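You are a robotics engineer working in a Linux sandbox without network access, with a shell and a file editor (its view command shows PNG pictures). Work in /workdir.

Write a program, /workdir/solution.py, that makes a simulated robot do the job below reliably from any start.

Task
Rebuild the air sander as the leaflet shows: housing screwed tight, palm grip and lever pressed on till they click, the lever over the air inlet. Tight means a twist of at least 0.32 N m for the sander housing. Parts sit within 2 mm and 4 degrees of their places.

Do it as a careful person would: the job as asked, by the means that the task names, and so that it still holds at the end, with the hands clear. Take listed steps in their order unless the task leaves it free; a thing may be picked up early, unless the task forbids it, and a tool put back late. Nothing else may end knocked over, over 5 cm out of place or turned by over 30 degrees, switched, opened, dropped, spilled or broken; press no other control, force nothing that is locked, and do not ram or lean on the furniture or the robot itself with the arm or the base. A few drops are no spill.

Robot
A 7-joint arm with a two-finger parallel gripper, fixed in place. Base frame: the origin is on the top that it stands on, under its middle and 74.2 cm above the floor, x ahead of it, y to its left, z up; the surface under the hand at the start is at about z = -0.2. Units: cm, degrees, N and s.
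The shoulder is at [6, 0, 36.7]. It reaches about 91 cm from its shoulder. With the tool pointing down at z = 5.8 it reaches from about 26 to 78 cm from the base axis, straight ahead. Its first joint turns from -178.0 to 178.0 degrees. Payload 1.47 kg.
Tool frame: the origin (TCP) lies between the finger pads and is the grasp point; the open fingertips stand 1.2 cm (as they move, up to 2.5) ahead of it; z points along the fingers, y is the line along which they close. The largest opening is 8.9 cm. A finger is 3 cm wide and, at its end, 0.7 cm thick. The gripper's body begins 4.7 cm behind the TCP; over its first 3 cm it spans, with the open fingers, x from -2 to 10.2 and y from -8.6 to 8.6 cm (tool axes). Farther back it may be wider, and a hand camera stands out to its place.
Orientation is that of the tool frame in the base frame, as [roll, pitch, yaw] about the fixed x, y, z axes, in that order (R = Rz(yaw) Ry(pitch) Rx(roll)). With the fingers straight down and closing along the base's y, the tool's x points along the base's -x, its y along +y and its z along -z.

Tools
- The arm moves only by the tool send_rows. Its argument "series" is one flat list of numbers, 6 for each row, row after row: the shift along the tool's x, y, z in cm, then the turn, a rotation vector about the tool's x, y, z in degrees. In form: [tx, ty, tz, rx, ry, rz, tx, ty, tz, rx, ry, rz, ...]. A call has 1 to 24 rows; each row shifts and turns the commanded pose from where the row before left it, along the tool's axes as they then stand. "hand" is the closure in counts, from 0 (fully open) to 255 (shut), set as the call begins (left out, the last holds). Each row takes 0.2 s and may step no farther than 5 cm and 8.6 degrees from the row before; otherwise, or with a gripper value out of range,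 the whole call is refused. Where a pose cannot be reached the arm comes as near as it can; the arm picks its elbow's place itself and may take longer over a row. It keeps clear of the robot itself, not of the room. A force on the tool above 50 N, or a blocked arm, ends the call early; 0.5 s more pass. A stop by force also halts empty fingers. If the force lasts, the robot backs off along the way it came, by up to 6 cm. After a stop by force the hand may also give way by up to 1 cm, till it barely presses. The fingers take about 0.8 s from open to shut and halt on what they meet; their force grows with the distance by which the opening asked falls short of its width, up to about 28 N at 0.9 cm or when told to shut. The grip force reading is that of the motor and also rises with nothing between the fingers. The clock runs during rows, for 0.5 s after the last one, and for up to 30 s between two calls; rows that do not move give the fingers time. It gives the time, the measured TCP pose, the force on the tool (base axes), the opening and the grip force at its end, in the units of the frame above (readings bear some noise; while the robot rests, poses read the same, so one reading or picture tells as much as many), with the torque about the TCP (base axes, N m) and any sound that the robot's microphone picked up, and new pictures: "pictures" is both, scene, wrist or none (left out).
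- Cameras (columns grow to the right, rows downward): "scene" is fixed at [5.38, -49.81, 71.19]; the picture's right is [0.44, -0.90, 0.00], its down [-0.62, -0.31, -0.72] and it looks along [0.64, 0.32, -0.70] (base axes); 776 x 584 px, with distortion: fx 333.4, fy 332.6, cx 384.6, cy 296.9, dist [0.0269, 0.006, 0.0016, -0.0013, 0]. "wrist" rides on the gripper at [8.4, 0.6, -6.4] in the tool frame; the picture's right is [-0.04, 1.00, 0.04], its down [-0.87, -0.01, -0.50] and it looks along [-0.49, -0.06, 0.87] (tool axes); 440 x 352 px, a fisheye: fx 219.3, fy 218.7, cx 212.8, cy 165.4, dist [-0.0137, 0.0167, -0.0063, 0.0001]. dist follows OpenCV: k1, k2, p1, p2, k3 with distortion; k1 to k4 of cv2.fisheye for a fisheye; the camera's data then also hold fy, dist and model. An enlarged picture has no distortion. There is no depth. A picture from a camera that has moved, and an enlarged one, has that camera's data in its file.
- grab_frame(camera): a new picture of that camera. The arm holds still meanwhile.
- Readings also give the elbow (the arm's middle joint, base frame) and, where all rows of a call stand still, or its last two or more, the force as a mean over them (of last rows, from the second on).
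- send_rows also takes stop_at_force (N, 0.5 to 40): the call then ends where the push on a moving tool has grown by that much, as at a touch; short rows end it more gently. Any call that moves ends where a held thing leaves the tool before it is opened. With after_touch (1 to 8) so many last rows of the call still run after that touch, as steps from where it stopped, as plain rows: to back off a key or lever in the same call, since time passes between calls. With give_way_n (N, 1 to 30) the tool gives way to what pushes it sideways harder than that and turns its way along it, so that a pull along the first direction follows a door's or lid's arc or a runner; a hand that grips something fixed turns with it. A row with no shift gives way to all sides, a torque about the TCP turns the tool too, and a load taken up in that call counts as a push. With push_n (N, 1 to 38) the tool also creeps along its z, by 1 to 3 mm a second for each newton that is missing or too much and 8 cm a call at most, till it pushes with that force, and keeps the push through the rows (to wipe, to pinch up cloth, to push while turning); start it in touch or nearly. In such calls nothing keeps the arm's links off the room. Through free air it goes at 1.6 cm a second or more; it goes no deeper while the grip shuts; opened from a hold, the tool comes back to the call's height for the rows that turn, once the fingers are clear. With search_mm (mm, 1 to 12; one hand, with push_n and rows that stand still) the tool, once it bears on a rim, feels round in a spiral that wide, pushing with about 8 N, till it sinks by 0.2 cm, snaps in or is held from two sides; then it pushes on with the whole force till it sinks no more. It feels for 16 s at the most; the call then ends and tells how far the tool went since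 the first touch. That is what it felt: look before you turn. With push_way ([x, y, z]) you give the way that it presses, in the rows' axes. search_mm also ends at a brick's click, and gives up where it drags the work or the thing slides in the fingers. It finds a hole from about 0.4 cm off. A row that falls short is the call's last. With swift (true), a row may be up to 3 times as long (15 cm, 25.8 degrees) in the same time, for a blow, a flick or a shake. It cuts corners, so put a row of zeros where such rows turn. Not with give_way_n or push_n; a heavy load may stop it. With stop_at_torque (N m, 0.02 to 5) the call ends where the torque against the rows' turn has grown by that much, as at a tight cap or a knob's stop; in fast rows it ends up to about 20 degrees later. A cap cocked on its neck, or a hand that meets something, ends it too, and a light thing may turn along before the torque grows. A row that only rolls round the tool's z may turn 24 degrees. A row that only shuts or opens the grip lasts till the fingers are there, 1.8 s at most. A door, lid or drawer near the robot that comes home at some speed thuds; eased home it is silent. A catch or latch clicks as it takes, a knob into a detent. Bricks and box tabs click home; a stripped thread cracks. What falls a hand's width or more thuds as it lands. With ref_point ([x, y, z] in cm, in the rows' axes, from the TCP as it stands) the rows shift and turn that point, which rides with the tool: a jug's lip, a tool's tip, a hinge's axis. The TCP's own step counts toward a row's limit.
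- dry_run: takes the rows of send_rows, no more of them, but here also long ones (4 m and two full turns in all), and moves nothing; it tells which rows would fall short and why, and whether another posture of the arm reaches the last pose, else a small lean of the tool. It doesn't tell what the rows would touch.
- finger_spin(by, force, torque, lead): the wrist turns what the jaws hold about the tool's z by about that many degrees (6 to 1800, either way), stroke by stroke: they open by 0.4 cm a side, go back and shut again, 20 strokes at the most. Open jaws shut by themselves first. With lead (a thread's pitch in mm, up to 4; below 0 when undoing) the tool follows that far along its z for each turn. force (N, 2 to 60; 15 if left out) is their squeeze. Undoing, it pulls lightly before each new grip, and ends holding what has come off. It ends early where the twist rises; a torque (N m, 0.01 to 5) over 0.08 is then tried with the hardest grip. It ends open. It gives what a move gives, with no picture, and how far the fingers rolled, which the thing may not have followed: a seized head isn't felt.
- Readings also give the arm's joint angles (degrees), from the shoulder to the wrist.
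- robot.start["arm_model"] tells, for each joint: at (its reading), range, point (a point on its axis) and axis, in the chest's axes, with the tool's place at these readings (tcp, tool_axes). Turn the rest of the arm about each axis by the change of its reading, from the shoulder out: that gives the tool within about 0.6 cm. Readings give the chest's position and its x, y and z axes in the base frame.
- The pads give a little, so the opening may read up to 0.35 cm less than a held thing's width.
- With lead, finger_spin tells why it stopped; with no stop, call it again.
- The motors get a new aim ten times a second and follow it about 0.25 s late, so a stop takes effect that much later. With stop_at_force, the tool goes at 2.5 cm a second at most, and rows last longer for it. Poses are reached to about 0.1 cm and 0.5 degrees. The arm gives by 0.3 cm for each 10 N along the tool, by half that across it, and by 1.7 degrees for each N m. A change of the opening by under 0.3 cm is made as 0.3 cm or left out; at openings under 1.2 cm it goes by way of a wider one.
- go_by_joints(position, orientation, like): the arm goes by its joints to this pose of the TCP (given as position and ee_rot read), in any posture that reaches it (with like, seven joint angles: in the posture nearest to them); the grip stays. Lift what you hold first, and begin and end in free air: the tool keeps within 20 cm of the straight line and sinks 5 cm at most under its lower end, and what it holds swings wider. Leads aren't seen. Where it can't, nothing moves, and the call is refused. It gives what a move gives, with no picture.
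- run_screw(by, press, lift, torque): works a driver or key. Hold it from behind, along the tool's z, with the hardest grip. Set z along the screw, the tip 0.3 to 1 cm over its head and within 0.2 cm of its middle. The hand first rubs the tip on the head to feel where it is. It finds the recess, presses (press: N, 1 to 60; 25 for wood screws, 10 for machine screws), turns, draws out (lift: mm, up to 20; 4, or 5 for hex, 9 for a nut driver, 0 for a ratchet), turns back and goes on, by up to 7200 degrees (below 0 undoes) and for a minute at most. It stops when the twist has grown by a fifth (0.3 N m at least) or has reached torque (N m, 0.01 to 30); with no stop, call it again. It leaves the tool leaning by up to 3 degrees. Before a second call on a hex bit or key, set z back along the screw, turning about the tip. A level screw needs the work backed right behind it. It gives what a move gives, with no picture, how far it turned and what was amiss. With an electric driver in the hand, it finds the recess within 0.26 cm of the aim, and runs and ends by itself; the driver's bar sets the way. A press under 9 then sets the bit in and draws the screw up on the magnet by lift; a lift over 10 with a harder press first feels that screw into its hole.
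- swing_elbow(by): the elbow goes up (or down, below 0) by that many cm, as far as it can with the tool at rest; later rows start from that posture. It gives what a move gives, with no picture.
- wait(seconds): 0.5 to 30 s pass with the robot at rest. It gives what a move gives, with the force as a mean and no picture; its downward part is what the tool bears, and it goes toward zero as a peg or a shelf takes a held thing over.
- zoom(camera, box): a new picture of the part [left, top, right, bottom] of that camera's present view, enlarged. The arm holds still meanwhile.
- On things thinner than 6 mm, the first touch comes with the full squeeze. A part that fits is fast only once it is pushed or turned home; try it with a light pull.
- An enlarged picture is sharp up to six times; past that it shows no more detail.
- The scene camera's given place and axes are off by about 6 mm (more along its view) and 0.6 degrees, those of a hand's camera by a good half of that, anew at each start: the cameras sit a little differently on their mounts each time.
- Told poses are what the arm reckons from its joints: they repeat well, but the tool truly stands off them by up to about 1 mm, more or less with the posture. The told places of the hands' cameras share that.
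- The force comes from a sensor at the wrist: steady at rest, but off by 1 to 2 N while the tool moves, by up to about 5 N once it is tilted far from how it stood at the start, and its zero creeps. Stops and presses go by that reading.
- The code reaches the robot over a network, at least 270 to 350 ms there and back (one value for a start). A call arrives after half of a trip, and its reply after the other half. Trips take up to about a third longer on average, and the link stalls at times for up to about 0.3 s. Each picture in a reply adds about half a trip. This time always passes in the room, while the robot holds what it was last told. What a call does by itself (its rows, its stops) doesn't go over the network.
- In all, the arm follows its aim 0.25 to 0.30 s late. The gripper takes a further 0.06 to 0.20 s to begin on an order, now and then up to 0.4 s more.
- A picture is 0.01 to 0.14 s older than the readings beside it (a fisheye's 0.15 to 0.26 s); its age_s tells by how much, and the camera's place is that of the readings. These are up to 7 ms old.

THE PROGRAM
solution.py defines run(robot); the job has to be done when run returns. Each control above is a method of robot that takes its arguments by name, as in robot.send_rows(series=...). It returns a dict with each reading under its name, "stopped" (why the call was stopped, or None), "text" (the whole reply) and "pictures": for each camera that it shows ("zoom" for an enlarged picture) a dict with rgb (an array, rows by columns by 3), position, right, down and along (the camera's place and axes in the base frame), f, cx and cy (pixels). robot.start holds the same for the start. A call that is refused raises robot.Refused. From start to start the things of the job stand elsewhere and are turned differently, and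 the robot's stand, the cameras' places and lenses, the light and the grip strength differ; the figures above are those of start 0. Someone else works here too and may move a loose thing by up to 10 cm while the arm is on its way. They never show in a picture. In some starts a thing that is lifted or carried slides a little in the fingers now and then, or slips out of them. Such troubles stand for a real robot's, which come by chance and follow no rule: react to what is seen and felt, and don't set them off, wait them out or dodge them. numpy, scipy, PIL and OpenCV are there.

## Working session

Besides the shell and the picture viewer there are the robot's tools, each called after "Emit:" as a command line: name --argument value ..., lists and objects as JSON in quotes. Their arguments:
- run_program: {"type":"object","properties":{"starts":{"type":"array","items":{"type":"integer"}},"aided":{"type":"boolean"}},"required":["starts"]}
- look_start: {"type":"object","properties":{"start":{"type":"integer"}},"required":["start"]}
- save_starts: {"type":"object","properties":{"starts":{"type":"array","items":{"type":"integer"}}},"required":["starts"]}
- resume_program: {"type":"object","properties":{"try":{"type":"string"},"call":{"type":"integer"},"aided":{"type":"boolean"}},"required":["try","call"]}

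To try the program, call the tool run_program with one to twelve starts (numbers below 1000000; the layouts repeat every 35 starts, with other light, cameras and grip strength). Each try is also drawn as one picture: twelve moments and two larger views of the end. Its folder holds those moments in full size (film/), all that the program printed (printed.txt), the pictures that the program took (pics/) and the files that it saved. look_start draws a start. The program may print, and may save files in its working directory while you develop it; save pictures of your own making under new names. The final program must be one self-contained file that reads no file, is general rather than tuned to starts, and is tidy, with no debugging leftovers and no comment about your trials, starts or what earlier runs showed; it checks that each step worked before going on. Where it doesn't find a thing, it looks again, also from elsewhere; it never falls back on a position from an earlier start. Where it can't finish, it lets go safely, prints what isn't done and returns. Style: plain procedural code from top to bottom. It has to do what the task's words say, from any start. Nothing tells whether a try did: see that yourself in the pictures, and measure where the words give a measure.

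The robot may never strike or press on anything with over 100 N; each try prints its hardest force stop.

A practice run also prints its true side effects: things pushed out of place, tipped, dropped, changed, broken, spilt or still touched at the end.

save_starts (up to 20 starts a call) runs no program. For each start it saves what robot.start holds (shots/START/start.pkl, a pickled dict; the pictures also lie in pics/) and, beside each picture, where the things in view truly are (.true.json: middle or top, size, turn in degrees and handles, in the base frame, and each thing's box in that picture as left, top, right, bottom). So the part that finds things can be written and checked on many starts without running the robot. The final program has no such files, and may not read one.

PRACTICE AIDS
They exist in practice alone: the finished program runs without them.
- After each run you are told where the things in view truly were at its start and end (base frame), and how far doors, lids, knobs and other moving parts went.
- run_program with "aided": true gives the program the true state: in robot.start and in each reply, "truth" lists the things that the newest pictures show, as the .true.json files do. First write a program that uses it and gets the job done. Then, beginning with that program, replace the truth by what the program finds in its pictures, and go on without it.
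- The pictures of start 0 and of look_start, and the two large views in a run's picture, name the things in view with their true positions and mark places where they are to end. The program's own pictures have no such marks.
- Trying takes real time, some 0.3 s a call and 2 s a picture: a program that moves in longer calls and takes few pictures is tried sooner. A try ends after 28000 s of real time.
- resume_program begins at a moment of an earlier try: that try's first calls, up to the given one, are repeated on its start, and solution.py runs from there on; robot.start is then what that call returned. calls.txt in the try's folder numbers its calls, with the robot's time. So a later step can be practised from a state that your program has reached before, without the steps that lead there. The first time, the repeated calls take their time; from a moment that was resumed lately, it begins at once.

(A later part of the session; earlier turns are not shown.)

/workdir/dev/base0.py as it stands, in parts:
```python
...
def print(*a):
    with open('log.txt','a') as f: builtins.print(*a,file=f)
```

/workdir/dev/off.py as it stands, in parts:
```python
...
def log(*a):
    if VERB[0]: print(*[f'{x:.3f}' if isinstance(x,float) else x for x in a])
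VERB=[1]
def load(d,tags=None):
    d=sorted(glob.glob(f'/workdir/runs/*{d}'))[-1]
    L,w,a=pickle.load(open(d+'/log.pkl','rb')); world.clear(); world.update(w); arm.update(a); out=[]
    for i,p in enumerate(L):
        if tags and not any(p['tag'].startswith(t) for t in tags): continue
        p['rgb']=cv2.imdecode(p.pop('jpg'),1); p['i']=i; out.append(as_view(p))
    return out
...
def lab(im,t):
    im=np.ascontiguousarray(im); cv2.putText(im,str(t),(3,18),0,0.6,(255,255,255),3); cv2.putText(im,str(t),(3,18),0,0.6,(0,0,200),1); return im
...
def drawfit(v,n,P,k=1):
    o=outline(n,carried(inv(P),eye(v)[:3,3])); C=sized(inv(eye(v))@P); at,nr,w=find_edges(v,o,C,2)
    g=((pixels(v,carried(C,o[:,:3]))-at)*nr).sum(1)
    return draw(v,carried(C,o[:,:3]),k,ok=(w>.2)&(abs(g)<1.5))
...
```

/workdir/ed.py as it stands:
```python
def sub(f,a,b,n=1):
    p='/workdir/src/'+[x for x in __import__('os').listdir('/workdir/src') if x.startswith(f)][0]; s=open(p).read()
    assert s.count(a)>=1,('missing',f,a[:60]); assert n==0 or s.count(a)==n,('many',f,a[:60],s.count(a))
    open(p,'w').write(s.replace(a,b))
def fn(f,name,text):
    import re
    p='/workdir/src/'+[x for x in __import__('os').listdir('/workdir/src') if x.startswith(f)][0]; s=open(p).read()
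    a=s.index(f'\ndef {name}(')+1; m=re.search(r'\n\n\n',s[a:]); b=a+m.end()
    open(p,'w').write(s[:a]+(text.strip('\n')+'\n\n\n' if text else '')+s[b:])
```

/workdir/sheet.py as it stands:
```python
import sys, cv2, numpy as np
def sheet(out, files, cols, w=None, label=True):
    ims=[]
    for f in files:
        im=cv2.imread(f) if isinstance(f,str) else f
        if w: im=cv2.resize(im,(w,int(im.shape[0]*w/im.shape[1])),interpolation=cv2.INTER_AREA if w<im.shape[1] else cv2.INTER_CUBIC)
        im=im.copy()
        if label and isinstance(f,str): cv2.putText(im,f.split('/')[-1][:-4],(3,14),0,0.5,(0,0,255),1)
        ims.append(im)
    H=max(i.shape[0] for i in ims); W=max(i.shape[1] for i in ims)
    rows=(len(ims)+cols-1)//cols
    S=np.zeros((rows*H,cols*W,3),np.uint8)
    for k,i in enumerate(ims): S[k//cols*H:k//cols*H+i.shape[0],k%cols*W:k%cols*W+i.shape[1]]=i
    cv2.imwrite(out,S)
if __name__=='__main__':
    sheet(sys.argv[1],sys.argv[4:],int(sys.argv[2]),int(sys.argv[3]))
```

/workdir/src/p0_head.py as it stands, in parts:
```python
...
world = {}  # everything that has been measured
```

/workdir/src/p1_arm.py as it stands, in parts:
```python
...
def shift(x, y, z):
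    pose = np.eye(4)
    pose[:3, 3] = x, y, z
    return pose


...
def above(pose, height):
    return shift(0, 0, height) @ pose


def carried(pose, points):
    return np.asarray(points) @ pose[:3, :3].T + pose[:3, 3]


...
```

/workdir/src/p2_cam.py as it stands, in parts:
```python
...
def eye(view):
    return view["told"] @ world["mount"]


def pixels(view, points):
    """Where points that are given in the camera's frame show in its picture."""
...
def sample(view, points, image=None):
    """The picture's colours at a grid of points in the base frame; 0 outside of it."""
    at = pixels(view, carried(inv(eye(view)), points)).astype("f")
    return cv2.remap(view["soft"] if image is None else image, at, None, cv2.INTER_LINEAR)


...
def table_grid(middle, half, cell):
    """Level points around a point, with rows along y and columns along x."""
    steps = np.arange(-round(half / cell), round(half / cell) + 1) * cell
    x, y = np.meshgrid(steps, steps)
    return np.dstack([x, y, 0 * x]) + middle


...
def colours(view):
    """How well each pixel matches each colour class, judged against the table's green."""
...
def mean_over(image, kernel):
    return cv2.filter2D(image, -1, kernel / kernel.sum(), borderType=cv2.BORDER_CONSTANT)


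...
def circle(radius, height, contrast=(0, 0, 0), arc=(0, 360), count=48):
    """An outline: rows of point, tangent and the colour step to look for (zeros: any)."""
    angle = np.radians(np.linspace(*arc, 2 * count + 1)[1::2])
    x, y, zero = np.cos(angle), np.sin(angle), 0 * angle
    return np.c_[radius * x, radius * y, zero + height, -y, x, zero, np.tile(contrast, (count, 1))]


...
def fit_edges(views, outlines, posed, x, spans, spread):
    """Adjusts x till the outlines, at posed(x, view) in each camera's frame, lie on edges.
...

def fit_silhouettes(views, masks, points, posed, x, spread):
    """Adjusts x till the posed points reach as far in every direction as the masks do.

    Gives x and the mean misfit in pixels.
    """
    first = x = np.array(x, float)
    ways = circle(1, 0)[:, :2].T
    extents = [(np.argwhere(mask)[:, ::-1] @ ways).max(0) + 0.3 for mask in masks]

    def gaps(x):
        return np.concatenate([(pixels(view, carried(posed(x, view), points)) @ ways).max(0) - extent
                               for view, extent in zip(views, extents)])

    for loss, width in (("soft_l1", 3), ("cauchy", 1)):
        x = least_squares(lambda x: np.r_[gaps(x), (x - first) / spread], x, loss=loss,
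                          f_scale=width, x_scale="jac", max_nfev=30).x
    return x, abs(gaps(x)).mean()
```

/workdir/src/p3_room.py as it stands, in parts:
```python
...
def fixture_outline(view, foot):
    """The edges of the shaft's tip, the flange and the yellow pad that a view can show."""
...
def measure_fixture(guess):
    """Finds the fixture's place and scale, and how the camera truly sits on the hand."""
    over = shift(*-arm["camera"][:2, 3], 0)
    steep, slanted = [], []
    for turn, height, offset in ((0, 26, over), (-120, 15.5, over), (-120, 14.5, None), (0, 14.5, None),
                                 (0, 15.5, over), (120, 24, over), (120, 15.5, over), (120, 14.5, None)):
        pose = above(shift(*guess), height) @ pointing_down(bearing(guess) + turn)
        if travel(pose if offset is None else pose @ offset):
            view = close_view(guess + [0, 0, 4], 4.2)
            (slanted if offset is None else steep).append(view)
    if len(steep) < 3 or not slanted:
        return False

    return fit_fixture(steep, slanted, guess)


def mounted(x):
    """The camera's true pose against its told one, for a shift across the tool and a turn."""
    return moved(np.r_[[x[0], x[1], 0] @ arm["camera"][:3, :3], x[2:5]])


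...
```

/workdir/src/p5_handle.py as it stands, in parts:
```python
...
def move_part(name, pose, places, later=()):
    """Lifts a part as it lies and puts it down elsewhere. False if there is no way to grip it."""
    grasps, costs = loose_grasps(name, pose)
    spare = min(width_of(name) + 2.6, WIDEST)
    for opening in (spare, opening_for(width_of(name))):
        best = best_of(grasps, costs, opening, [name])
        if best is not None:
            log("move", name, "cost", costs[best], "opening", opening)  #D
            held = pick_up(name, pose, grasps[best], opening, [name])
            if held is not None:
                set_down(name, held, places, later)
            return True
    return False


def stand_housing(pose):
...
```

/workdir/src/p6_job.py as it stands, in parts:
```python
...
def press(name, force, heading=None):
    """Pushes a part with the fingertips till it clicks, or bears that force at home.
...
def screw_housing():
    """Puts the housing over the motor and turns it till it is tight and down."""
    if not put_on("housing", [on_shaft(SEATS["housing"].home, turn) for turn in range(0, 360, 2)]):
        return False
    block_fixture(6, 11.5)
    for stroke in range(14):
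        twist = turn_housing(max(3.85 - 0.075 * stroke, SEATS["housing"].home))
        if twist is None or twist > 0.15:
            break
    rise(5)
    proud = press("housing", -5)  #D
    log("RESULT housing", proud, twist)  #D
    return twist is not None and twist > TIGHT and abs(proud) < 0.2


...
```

```bash
cd /workdir; cat ed.py build.py lg.sh dev/off.py dev/show.py dev/sum.py; ls runs | tail -5; ls runs/027* | head -30
```

```text
def sub(f,a,b,n=1):
    p='/workdir/src/'+[x for x in __import__('os').listdir('/workdir/src') if x.startswith(f)][0]; s=open(p).read()
    assert s.count(a)>=1,('missing',f,a[:60]); assert n==0 or s.count(a)==n,('many',f,a[:60],s.count(a))
    open(p,'w').write(s.replace(a,b))
def fn(f,name,text):
    import re
    p='/workdir/src/'+[x for x in __import__('os').listdir('/workdir/src') if x.startswith(f)][0]; s=open(p).read()
    a=s.index(f'\ndef {name}(')+1; m=re.search(r'\n\n\n',s[a:]); b=a+m.end()
    open(p,'w').write(s[:a]+(text.strip('\n')+'\n\n\n' if text else '')+s[b:])
import sys,re
# usage: build.py dev|final part...
mode=sys.argv[1]; parts=sys.argv[2:]
import glob
if not parts: parts=sorted(glob.glob('src/p*.py'))
s=''.join(open(p).read() for p in parts)
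if mode=='final': s=''.join(l for l in s.splitlines(True) if not l.rstrip().endswith('#D')).rstrip()+'\n'
else: s+=open('src/dev.py').read()
open('solution.py','w').write(s); compile(s,'solution.py','exec'); print(len(s.splitlines()),'lines')
#!/bin/bash
# lg.sh start [grep pattern]
d=$(ls -d runs/*_start$1 | tail -1); echo $d
if [ -n "$2" ]; then grep -E "$2" $d/log.txt | cut -c1-${W:-170}; else grep -vE '^#|^travel|^vane |^press|^spot' $d/log.txt | cut -c1-${W:-170}; fi
import sys,glob,pickle
sys.path.insert(0,'/workdir')
from sheet import sheet
for _p in sorted(glob.glob('/workdir/src/p*.py')): exec(compile(open(_p).read(),_p,'exec'))
np.set_printoptions(suppress=True,linewidth=200,precision=3)
def log(*a):
    if VERB[0]: print(*[f'{x:.3f}' if isinstance(x,float) else x for x in a])
VERB=[1]
def load(d,tags=None):
    d=sorted(glob.glob(f'/workdir/runs/*{d}'))[-1]
    L,w,a=pickle.load(open(d+'/log.pkl','rb')); world.clear(); world.update(w); arm.update(a); out=[]
    for i,p in enumerate(L):
        if tags and not any(p['tag'].startswith(t) for t in tags): continue
        p['rgb']=cv2.imdecode(p.pop('jpg'),1); p['i']=i; out.append(as_view(p))
    return out
def bgr(v): return v['rgb'][:,:,::-1].copy()
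def lab(im,t):
    im=np.ascontiguousarray(im); cv2.putText(im,str(t),(3,18),0,0.6,(255,255,255),3); cv2.putText(im,str(t),(3,18),0,0.6,(0,0,200),1); return im
def draw(v,pts,k=1,im=None,ok=None):
    if im is None: im=cv2.resize(bgr(v),None,fx=k,fy=k,interpolation=cv2.INTER_CUBIC)
    for i,u in enumerate((pixels(v,pts)+.5)*k-.5):
        cv2.circle(im,(int(round(u[0])),int(round(u[1]))),1,(255,0,255) if ok is None or ok[i] else (255,255,0),-1)
    return im
TN={'lower plate':'lower end plate','upper plate':'upper end plate','rotor':'slotted rotor','cylinder':'motor cylinder','vane':'rotor vane','holder':'vane holder','housing':'sander housing','lever':'throttle lever'}
def drawfit(v,n,P,k=1):
    o=outline(n,carried(inv(P),eye(v)[:3,3])); C=sized(inv(eye(v))@P); at,nr,w=find_edges(v,o,C,2)
    g=((pixels(v,carried(C,o[:,:3]))-at)*nr).sum(1)
    return draw(v,carried(C,o[:,:3]),k,ok=(w>.2)&(abs(g)<1.5))
def _fit(*a): pass
def _err(*a): return ''
exec(open('dev/off.py').read())
# show.py start sel [cols width]; sel: a-b,c or fit:<caller> or name:<part>
L=load('start'+sys.argv[1]); sel=sys.argv[2]; ims=[]
if ':' in sel:
    k,w=sel.split(':'); V=[v for v in L if any(f[{'name':0,'fit':1}[k]]==w for f in v.get('fits',[]))]
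else:
    V=[]
    for s in sel.split(','):
        if s.startswith('last'): V+=L[-int(s[4:]):]
        else: a=[int(x) for x in s.split('-')]; V+=L[a[0]:a[-1]+1]
for v in V:
    im=bgr(v)
    for n,who,g,f,P in v.get('fits',[]):
        v['rgb']=im[:,:,::-1]; im=drawfit(v,n,P)
    ims.append(lab(im,f"{v['i']} {v['tag']} "+' '.join(f"{f[3]:.2f}" for f in v.get('fits',[]))))
sheet('v/a.png',ims,int(sys.argv[3]) if len(sys.argv)>3 else 5,int(sys.argv[4]) if len(sys.argv)>4 else 320)
import sys,glob,re
# one block per try of a run: compact event list
for d in sorted(glob.glob(f'/workdir/runs/{sys.argv[1]}_*')):
    s=int(d.split('start')[1]); out=[]; ins=0
    try: lines=open(d+'/log.txt').read().splitlines()
    except OSError: continue
    for i,l in enumerate(lines):
        w=l.split()
        if l.startswith('====='): out.append('|'+''.join(x[0] for x in w[1:]).upper())
        elif l.startswith('insert'):
            if l.endswith('(0, 0)'): out.append('i')
            else: out[-1]+='+'
        elif l.startswith('move '): out.append('mv'+w[w.index('cost')+1].split('.')[0])
        elif l.startswith('RESULT'): m=re.search(r'(-?\d+\.\d+|inf)(.*)',l); out.append(f'={float(m[1]):.2f}'+m[2].replace(':','').rstrip())
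        elif 'left the tool' in l: out.append('SLIP'+w[0])
        elif 'REFUSED' in l: out.append('REF'+w[0])
        elif 'passed its limit' in l: out.append('F50'+w[0])
        elif 'heard' in l and 'snap' not in l: out.append('heard'+l.split('heard')[1][:12]+w[0])
        elif l.startswith('EV '): out.append(l[3:])
        elif l.startswith('Traceback'): out.append('CRASH '+[x for x in lines[i:] if x.strip()][-2])
    p=open(d+'/printed.txt').read().strip().split(',')[0]
    print(s,f'L{s%35}',p,' '.join(out).replace('|FTF ','').replace(' |','|'))
027_start216
027_start217
027_start218
027_start219
027_start220
runs/027_start210:
calls.txt
film
film.png
log.pkl
log.txt
pics
printed.txt
solution.py

runs/027_start211:
calls.txt
film
film.png
log.pkl
log.txt
pics
printed.txt
solution.py

runs/027_start213:
calls.txt
film
film.png
log.pkl
log.txt
pics
printed.txt
solution.py
```

View /workdir/start0/pics/000_scene.png

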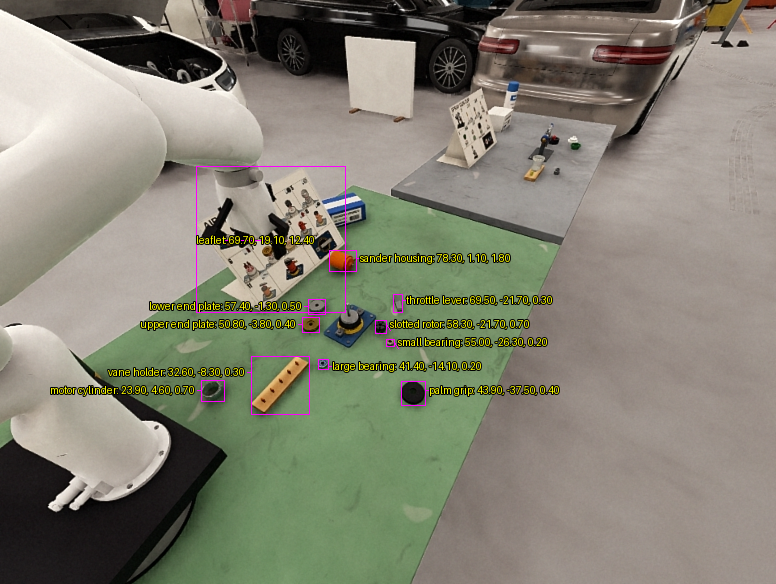

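```bash
cd /workdir && python3 - <<'E'
from ed import *
sub('p6','''    proud = press("housing", -5)  #D''','''    proud = press("housing", -5)''')
E
python3 dev/sum.py 027; for s in 215 218; do ./lg.sh $s; done; python3 dev/show.py 215 last8 4 300; cp v/a.png v/b.png; python3 dev/show.py 218 last8 4 300; python3 -c "
import cv2,numpy as np
cv2.imwrite('v/a.png',np.vstack([cv2.imread('v/b.png'),cv2.imread('v/a.png')]))"
```

```text
210 L0 Not done: housing |LB i =-0.01|LEP nogrip i =0.01|R i =0.02|C mv20 aside aside aside i =-0.00|V i i i i mv0 i|UEP i =0.01|SB i =-0.01|H
211 L1 Not done: putting the vane holder back |LB i =-0.03|LEP i =-0.01|R i =-0.02|C i =-0.02|V i i mv10 i i i|UEP i =-0.03|SB i =0.01|H i =-0.04 0.490|PG mv10 i =-0.04  snap|L i++++++ =-0.06  snap|PTVHB mv0 mv0 mv0
213 L3 The sander is rebuilt. REF#2 REF#3 REF#4 REF#5 REF#6 REF#7 REF#8|LB i =-0.01|LEP i =0.01|R i =-0.01|C i =-0.01|V i i i i i|UEP i =-0.01|SB i =0.03|H i =0.03 0.450|PG i SLIP#624 =-0.04  snap|L mv20 i++++ =-0.00  snap|PTVHB
214 L4 Not done: housing |LB mv30 i =-0.00|LEP i =0.01|R i =0.00|C i =-0.00|V i i i i mv0 i|UEP i =-0.01|SB i =0.02|H s s s s s
215 L5 Not done: finding the fixture |FTF
216 L6 The sander is rebuilt. |LB i =-0.02|LEP i =0.02|R i =-0.01|C i =-0.01|V i i i i i|UEP i =-0.02|SB i =0.02|H i =0.01 0.470|PG mv30 i =-0.15  snap|L i++++++ =-0.00  snap|PTVHB
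217 L7 The sander is rebuilt. |LB i =-0.03|LEP i =-0.01|R i =-0.02|C i =-0.03|V s s s s s s s s s s s s s s s s s s s REF#308 REF#309 REF#310 s REF#312 REF#313 REF#314 s i i i i i|UEP i =-0.01|SB mv20 i =0.00|H mv10 mv0 i =0.00 0.500|PG i =-0.01  snap|L mv10 i++++++++++ aside i++ =-0.04  snap|PTVHB
218 L8 Not done: finding the fixture |FTF
219 L9 Not done: housing |LB i =-0.00|LEP i++ =0.02|R i++ =-0.00|C i =0.01|V i i+ i i mv0 i|UEP mv10 i =-0.03|SB mv20 i =0.01|H REF#558 REF#559 REF#560 REF#579 REF#580 REF#581 REF#600 REF#601 REF#602 REF#621 REF#622 REF#623 REF#642 REF#643 REF#644 REF#663 REF#664 REF#665 REF#684 REF#685 REF#686 REF#705 REF#706 REF#707
220 L10 The sander is rebuilt. |LB i =-0.01|LEP mv30 gone i =0.03|R SLIP#212 nogrip i =-0.01|C mv40 i =0.01|V i i i i i|UEP i =-0.03|SB i =0.03|H i =0.00 0.490|PG i =-0.01  snap|L i++++++++++ aside i++++++++++ aside i++++++ =-0.02  snap|PTVHB
runs/027_start215
===== finding the fixture
fixture [43.391 38.123  0.7  ] 0.867
fixture [43.791 37.923  0.7  ] 0.865
coarse [-0.189 -0.05  -0.157  0.025  0.009 43.416 37.22  -0.521  1.015] 18.448
fine [-0.178 -0.082 -0.173  0.089  0.006 43.421 37.221 -0.527  1.013] 0.853
cpu 2.569
runs/027_start218
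===== finding the fixture
fixture [39.44 35.62  0.7 ] 0.893
fixture [40.24 35.22  0.7 ] 0.908
coarse [-0.137 -0.411 -0.579  3.415 -5.639 39.599 34.78  -0.525  1.076] 10.465
fine [-0.143 -0.414 -0.58   3.502 -5.806 39.602 34.781 -0.756  1.083] 0.534
cpu 2.937
```

View /workdir/v/a.png

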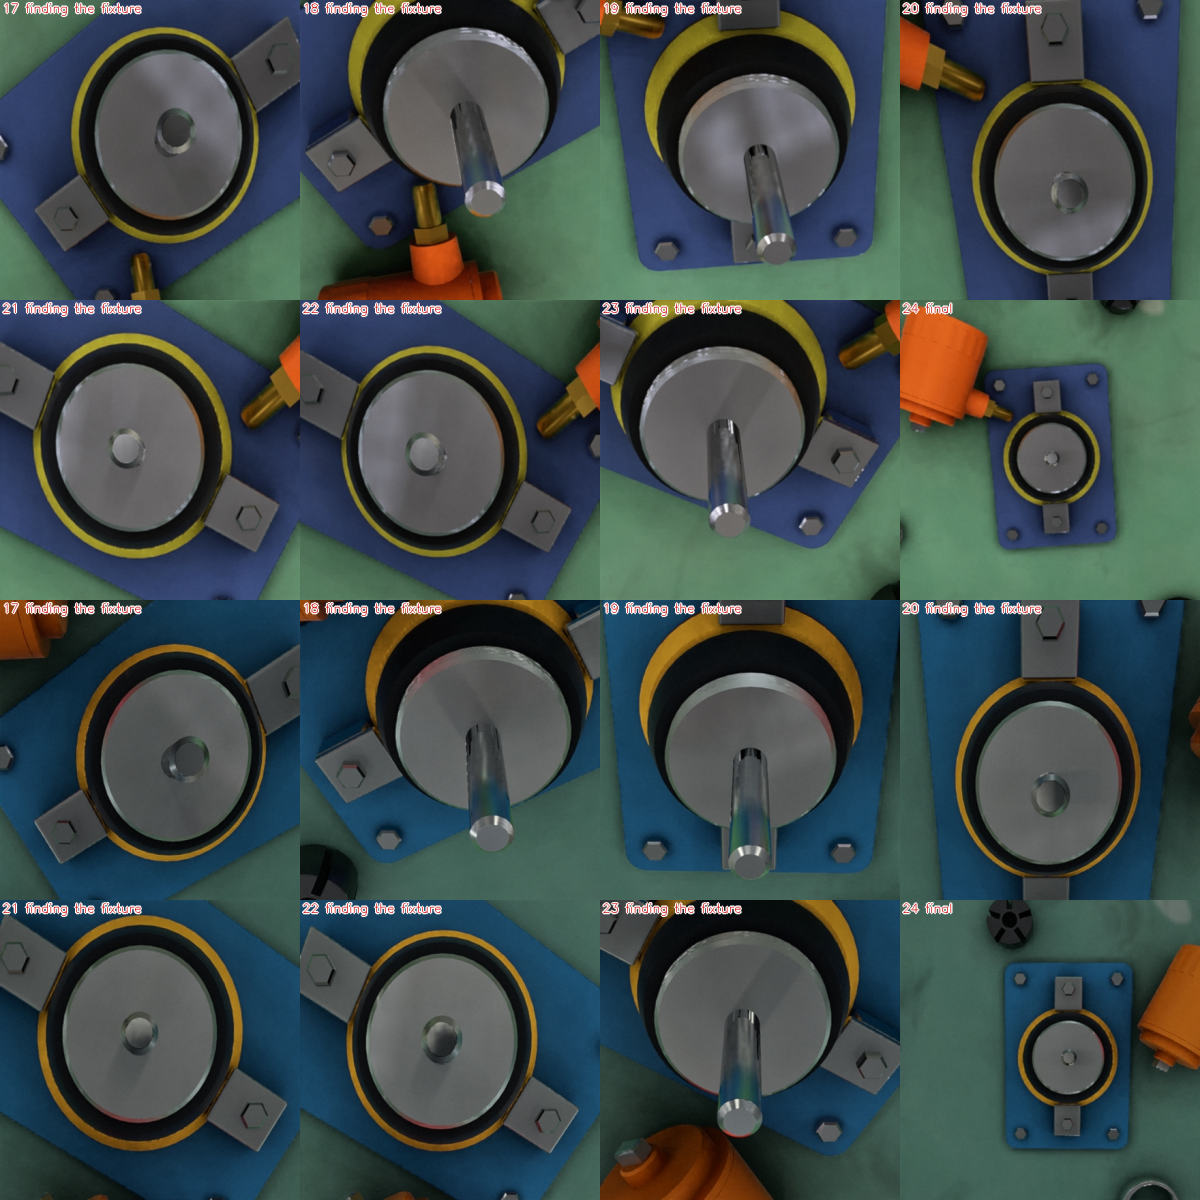

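```bash
cd /workdir && python3 - <<'E'
from ed import *
fn('p2','fit_silhouettes','')
fn('p3','fit_fixture','''
def spot_pad(view, guess):
    """The pixels of the yellow pad's rim, in a view from above."""
    grid, radii = table_grid(guess + [0, 0, 0.7], 6, 0.06), np.arange(3.1, 4.3, 0.06)
    warm, away = sample(view, grid, colours(view)["warm"]), norm(table_grid(0, 4.4, 0.06), axis=-1)
    scores = np.array([mean_over(warm, abs(away - radius + 0.1) < 0.1)
                       - mean_over(warm, abs(away - radius - 0.1) < 0.1) for radius in radii])
    size, row, column = np.unravel_index(scores.argmax(), scores.shape)
    return pixels(view, carried(inv(eye(view)), circle(radii[size], 0)[:, :3] + grid[row, column]))


def fit_fixture(steep, slanted, guess):
    """Fits the camera's mount and the fixture's place and scale: first to the pad, then to all edges."""
    def posed(x, view):
        return inv(view["told"] @ mounted(x)) @ shift(*x[5:8]) @ np.diag([x[8], x[8], x[8], 1])

    def gaps(x):
        return np.ravel([pixels(view, carried(posed(x, view), circle(3.54, 0.69)[:, :3])) - rim
                         for view, rim in zip(steep, rims)])

    rims, views = [spot_pad(view, guess) for view in steep], steep + slanted
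    first, spread = np.r_[np.zeros(5), guess, 1.05], np.r_[[0.3] * 5, 2, 2, 1, 0.05]
    x = least_squares(lambda x: np.r_[gaps(x) / 10, (x - first) / spread], first, x_scale="jac").x
    log("coarse", x, abs(gaps(x)).mean())  #D
    x, found = fit_edges(views, [fixture_outline(view, x[5:8]) for view in views], posed, x,
                         (14, 10, 7, 5, 3, 2, 2), spread)
    log("fine", x, found.mean())  #D
    if found.mean() > 0.6:
        world.update(mount=mounted(x), foot=x[5:8], table=x[7], scale=x[8])
    return found.mean() > 0.6
''')
sub('p3','''        return False

    return fit_fixture(steep, slanted, guess)''','''        return False
    return fit_fixture(steep, slanted, guess)''')
E
cat > dev/t20.py <<'E'
exec(open('dev/off.py').read())
import re,os,time
VERB[0]=0
for d in sorted(glob.glob('runs/02[4-7]_*')):
    if not os.path.exists(d+'/log.txt'): continue
    T=open(d+'/log.txt').read()
    g=re.findall(r'^fixture \[(.*?)\]',T,re.M); f=re.search(r'^fine \[(.*?)\] (\S+)',T,re.M)
    if not f: continue
    pre=T[:T.index('\ncoarse')]; ids=[int(x) for x in re.findall(r'pic (\d+) zoom',pre)][7:]
    L=load(os.path.basename(d),['finding']); V=[v for v in L if v['i'] in ids]
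    guess=np.array(g[-1].split(),float)-[0,0,.7]
    world.update(mount=np.eye(4),table=0.,scale=1.05)
    steep=[v for v in V if norm((v['told'][:3,3]-guess)[:2])<3]; sl=[v for v in V if norm((v['told'][:3,3]-guess)[:2])>=3]
    R=[]; log=lambda *a:R.append(a)
    ok=fit_fixture(steep,sl,guess)
    print(d[5:],len(steep),len(sl),'coarse gap %.1f'%R[0][2],'found %.2f (was %s)'%(R[1][2],f[2]),np.abs(R[1][1]-np.array(f[1].split(),float)).round(2))
E
python3 dev/t20.py
```

```text
/workdir/src/p3_room.py:95: RuntimeWarning: Mean of empty slice.
  log("coarse", x, abs(gaps(x)).mean())  #D
numpy/_core/_methods.py:144: RuntimeWarning: invalid value encountered in scalar divide
  ret = ret.dtype.type(ret / rcount)
Traceback (most recent call last):
  File "/workdir/dev/t20.py", line 15, in <module>
    ok=fit_fixture(steep,sl,guess)
  File "/workdir/src/p3_room.py", line 96, in fit_fixture
    x, found = fit_edges(views, [fixture_outline(view, x[5:8]) for view in views], posed, x,
               ~~~~~~~~~^^^^^^^^^^^^^^^^^^^^^^^^^^^^^^^^^^^^^^^^^^^^^^^^^^^^^^^^^^^^^^^^^^^^
  File "/workdir/src/p2_cam.py", line 203, in fit_edges
    weight = np.concatenate([found[2] for found in edges])
ValueError: need at least one array to concatenate
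```

```bash
cd /workdir && sed -i 's/^    guess=np.array/    if not V: continue\n    guess=np.array/' dev/t20.py && python3 dev/t20.py
```

```text
025_start177 5 3 coarse gap 0.5 found 0.86 (was 0.859) [0. 0. 0. 0. 0. 0. 0. 0. 0.]
025_start209 5 3 coarse gap 0.7 found 0.91 (was 0.914) [0. 0. 0. 0. 0. 0. 0. 0. 0.]
026_start177 5 3 coarse gap 0.7 found 0.80 (was 0.798) [0.   0.   0.   0.01 0.   0.   0.   0.   0.  ]
026_start209 5 3 coarse gap 0.5 found 0.90 (was 0.901) [0.   0.   0.01 0.   0.   0.   0.   0.   0.  ]
027_start210 5 3 coarse gap 0.5 found 0.86 (was 0.853) [0. 0. 0. 0. 0. 0. 0. 0. 0.]
027_start211 5 3 coarse gap 0.6 found 0.85 (was 0.850) [0. 0. 0. 0. 0. 0. 0. 0. 0.]
027_start213 5 3 coarse gap 0.6 found 0.82 (was 0.815) [0. 0. 0. 0. 0. 0. 0. 0. 0.]
027_start214 5 3 coarse gap 0.4 found 0.87 (was 0.866) [0. 0. 0. 0. 0. 0. 0. 0. 0.]
027_start215 5 3 coarse gap 0.5 found 0.85 (was 0.853) [0.   0.   0.   0.   0.01 0.   0.   0.   0.  ]
027_start216 5 3 coarse gap 0.5 found 0.87 (was 0.870) [0. 0. 0. 0. 0. 0. 0. 0. 0.]
027_start217 5 3 coarse gap 0.5 found 0.90 (was 0.892) [0. 0. 0. 0. 0. 0. 0. 0. 0.]
027_start218 5 3 coarse gap 0.7 found 0.79 (was 0.534) [0.02 0.   0.3  3.07 5.65 0.03 0.08 0.38 0.02]
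027_start219 5 3 coarse gap 0.4 found 0.84 (was 0.837) [0.   0.   0.   0.01 0.01 0.   0.   0.   0.  ]
027_start220 5 3 coarse gap 0.9 found 0.76 (was 0.762) [0.   0.   0.01 0.   0.   0.   0.   0.   0.  ]
```

```bash
cd /workdir && for s in 211 213 216 217 220; do W=190 ./lg.sh $s '^(inspect|again|in hand) lever|^inlet'; done; cat > dev/t21.py <<'E'
exec(open('dev/off.py').read())
ims=[]
for s in (211,216,217,220):
    L=load(f'027_start{s}',['lever'])
    V=[v for v in L if any(f[0]=='lever' for f in v.get('fits',[]))][-4:]
    for v in V:
        n,who,g,f,P=v['fits'][0]; ims.append(lab(drawfit(v,n,P),f"{s} {v['i']} {who} {f:.2f}"))
sheet('v/a.png',ims,4,400)
E
python3 dev/t21.py
```

```text
runs/027_start211
inlet 0.378 140.000 TRUE err [0.8 0.9 0.8] yaw -3 tilt 0
inspect lever 0.817 [ 29.905 -21.792   0.004] 1.651 TRUE err [-0.  -0.1  0.9] yaw 0 tilt 0
again lever 0.783 [0.079 0.022 0.   ] 0.302
in hand lever 0.839 d [-2.9  0.1  1.9] axis [0.8 0.1] TRUE err [-2.   1.5 -1.2] yaw 0 tilt 0
runs/027_start213
inlet 0.375 144.000 TRUE err [ 0.1  0.4 -0.2] yaw 0 tilt 0
inspect lever 0.812 [78.159 22.497  0.41 ] 2.159 TRUE err [-1.2  0.   3.9] yaw 0 tilt 0
again lever 0.560 [ 0.036  0.031 -0.   ] 0.001
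inspect lever 0.842 [67.233 -6.527  0.205] 0.887 TRUE err [-0.6 -0.2  1.9] yaw -1 tilt 0
again lever 0.821 [ 0.037 -0.007 -0.   ] 0.009
in hand lever 0.820 d [-0.1  0.   1. ] axis [0.2 0. ] TRUE err [ 0.5 -0.5 -0.4] yaw -0 tilt 0
runs/027_start216
inlet 0.441 116.000 TRUE err [-0.7  0.4  0.7] yaw 1 tilt 0
inspect lever 0.894 [62.271 41.373  0.113] 1.092 TRUE err [0.8 0.8 1.8] yaw 0 tilt 0
again lever 0.774 [-0.036  0.    -0.   ] 0.006
in hand lever 0.816 d [-1.2 -0.6  1.2] axis [ 0.6 -0.1] TRUE err [ 0.1 -1.1 -0.8] yaw 1 tilt 0
runs/027_start217
inlet 0.441 -76.000 TRUE err [0.8 0.5 0.9] yaw 3 tilt 0
inspect lever 0.891 [54.978 55.024  0.039] 1.334 TRUE err [0.9 0.3 1.1] yaw 0 tilt 0
again lever 0.726 [-0.069 -0.006 -0.   ] 0.012
inspect lever 0.815 [57.98  37.321  0.01 ] 4.802 TRUE err [0.4 0.2 0.8] yaw -0 tilt 0
again lever 0.821 [-0.004 -0.003 -0.   ] 0.004
in hand lever 0.828 d [-1.3  0.3  1.8] axis [1.7 0.1] TRUE err [-0.8  1.3 -1.3] yaw -0 tilt 0
inspect lever 0.810 [57.854 37.28  -0.001] 4.701 TRUE err [ 0.1 -0.2  0.7] yaw -1 tilt 0
again lever 0.794 [-0.018  0.007 -0.   ] 0.375
in hand lever 0.833 d [-1.3  0.   2. ] axis [ 1.3 -0.1] TRUE err [ 0.4  1.1 -1.6] yaw 1 tilt 0
runs/027_start220
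inlet 0.378 84.000 TRUE err [-0.4  0.1  0.3] yaw -2 tilt 0
inspect lever 0.902 [47.536 57.684 -0.112] 1.472 TRUE err [-1.5 -0.2 -0.6] yaw 1 tilt 0
again lever 0.762 [ 0.01   0.016 -0.   ] 0.005
in hand lever 0.783 d [-0.3 -0.2  1.2] axis [1.3 0. ] TRUE err [-0.9 -0.9 -0.3] yaw -1 tilt 0
inspect lever 0.885 [56.837 33.8   -0.07 ] 1.379 TRUE err [-0.5  0.  -0.1] yaw 0 tilt 0
again lever 0.774 [ 0.014  0.061 -0.   ] 0.003
in hand lever 0.777 d [-1.5 -0.9  2.7] axis [ 2.3 -0.3] TRUE err [-1.5 -1.2 -0.7] yaw 1 tilt 1
inspect lever 0.889 [56.799 33.728 -0.011] 1.554 TRUE err [-0.9 -0.7  0.4] yaw 0 tilt 0
again lever 0.786 [ 0.059  0.08  -0.   ] 0.009
in hand lever 0.759 d [-1.2 -0.4  1.9] axis [1.1 1.1] TRUE err [-0.9 -0.3 -0.5] yaw -1 tilt 0
```

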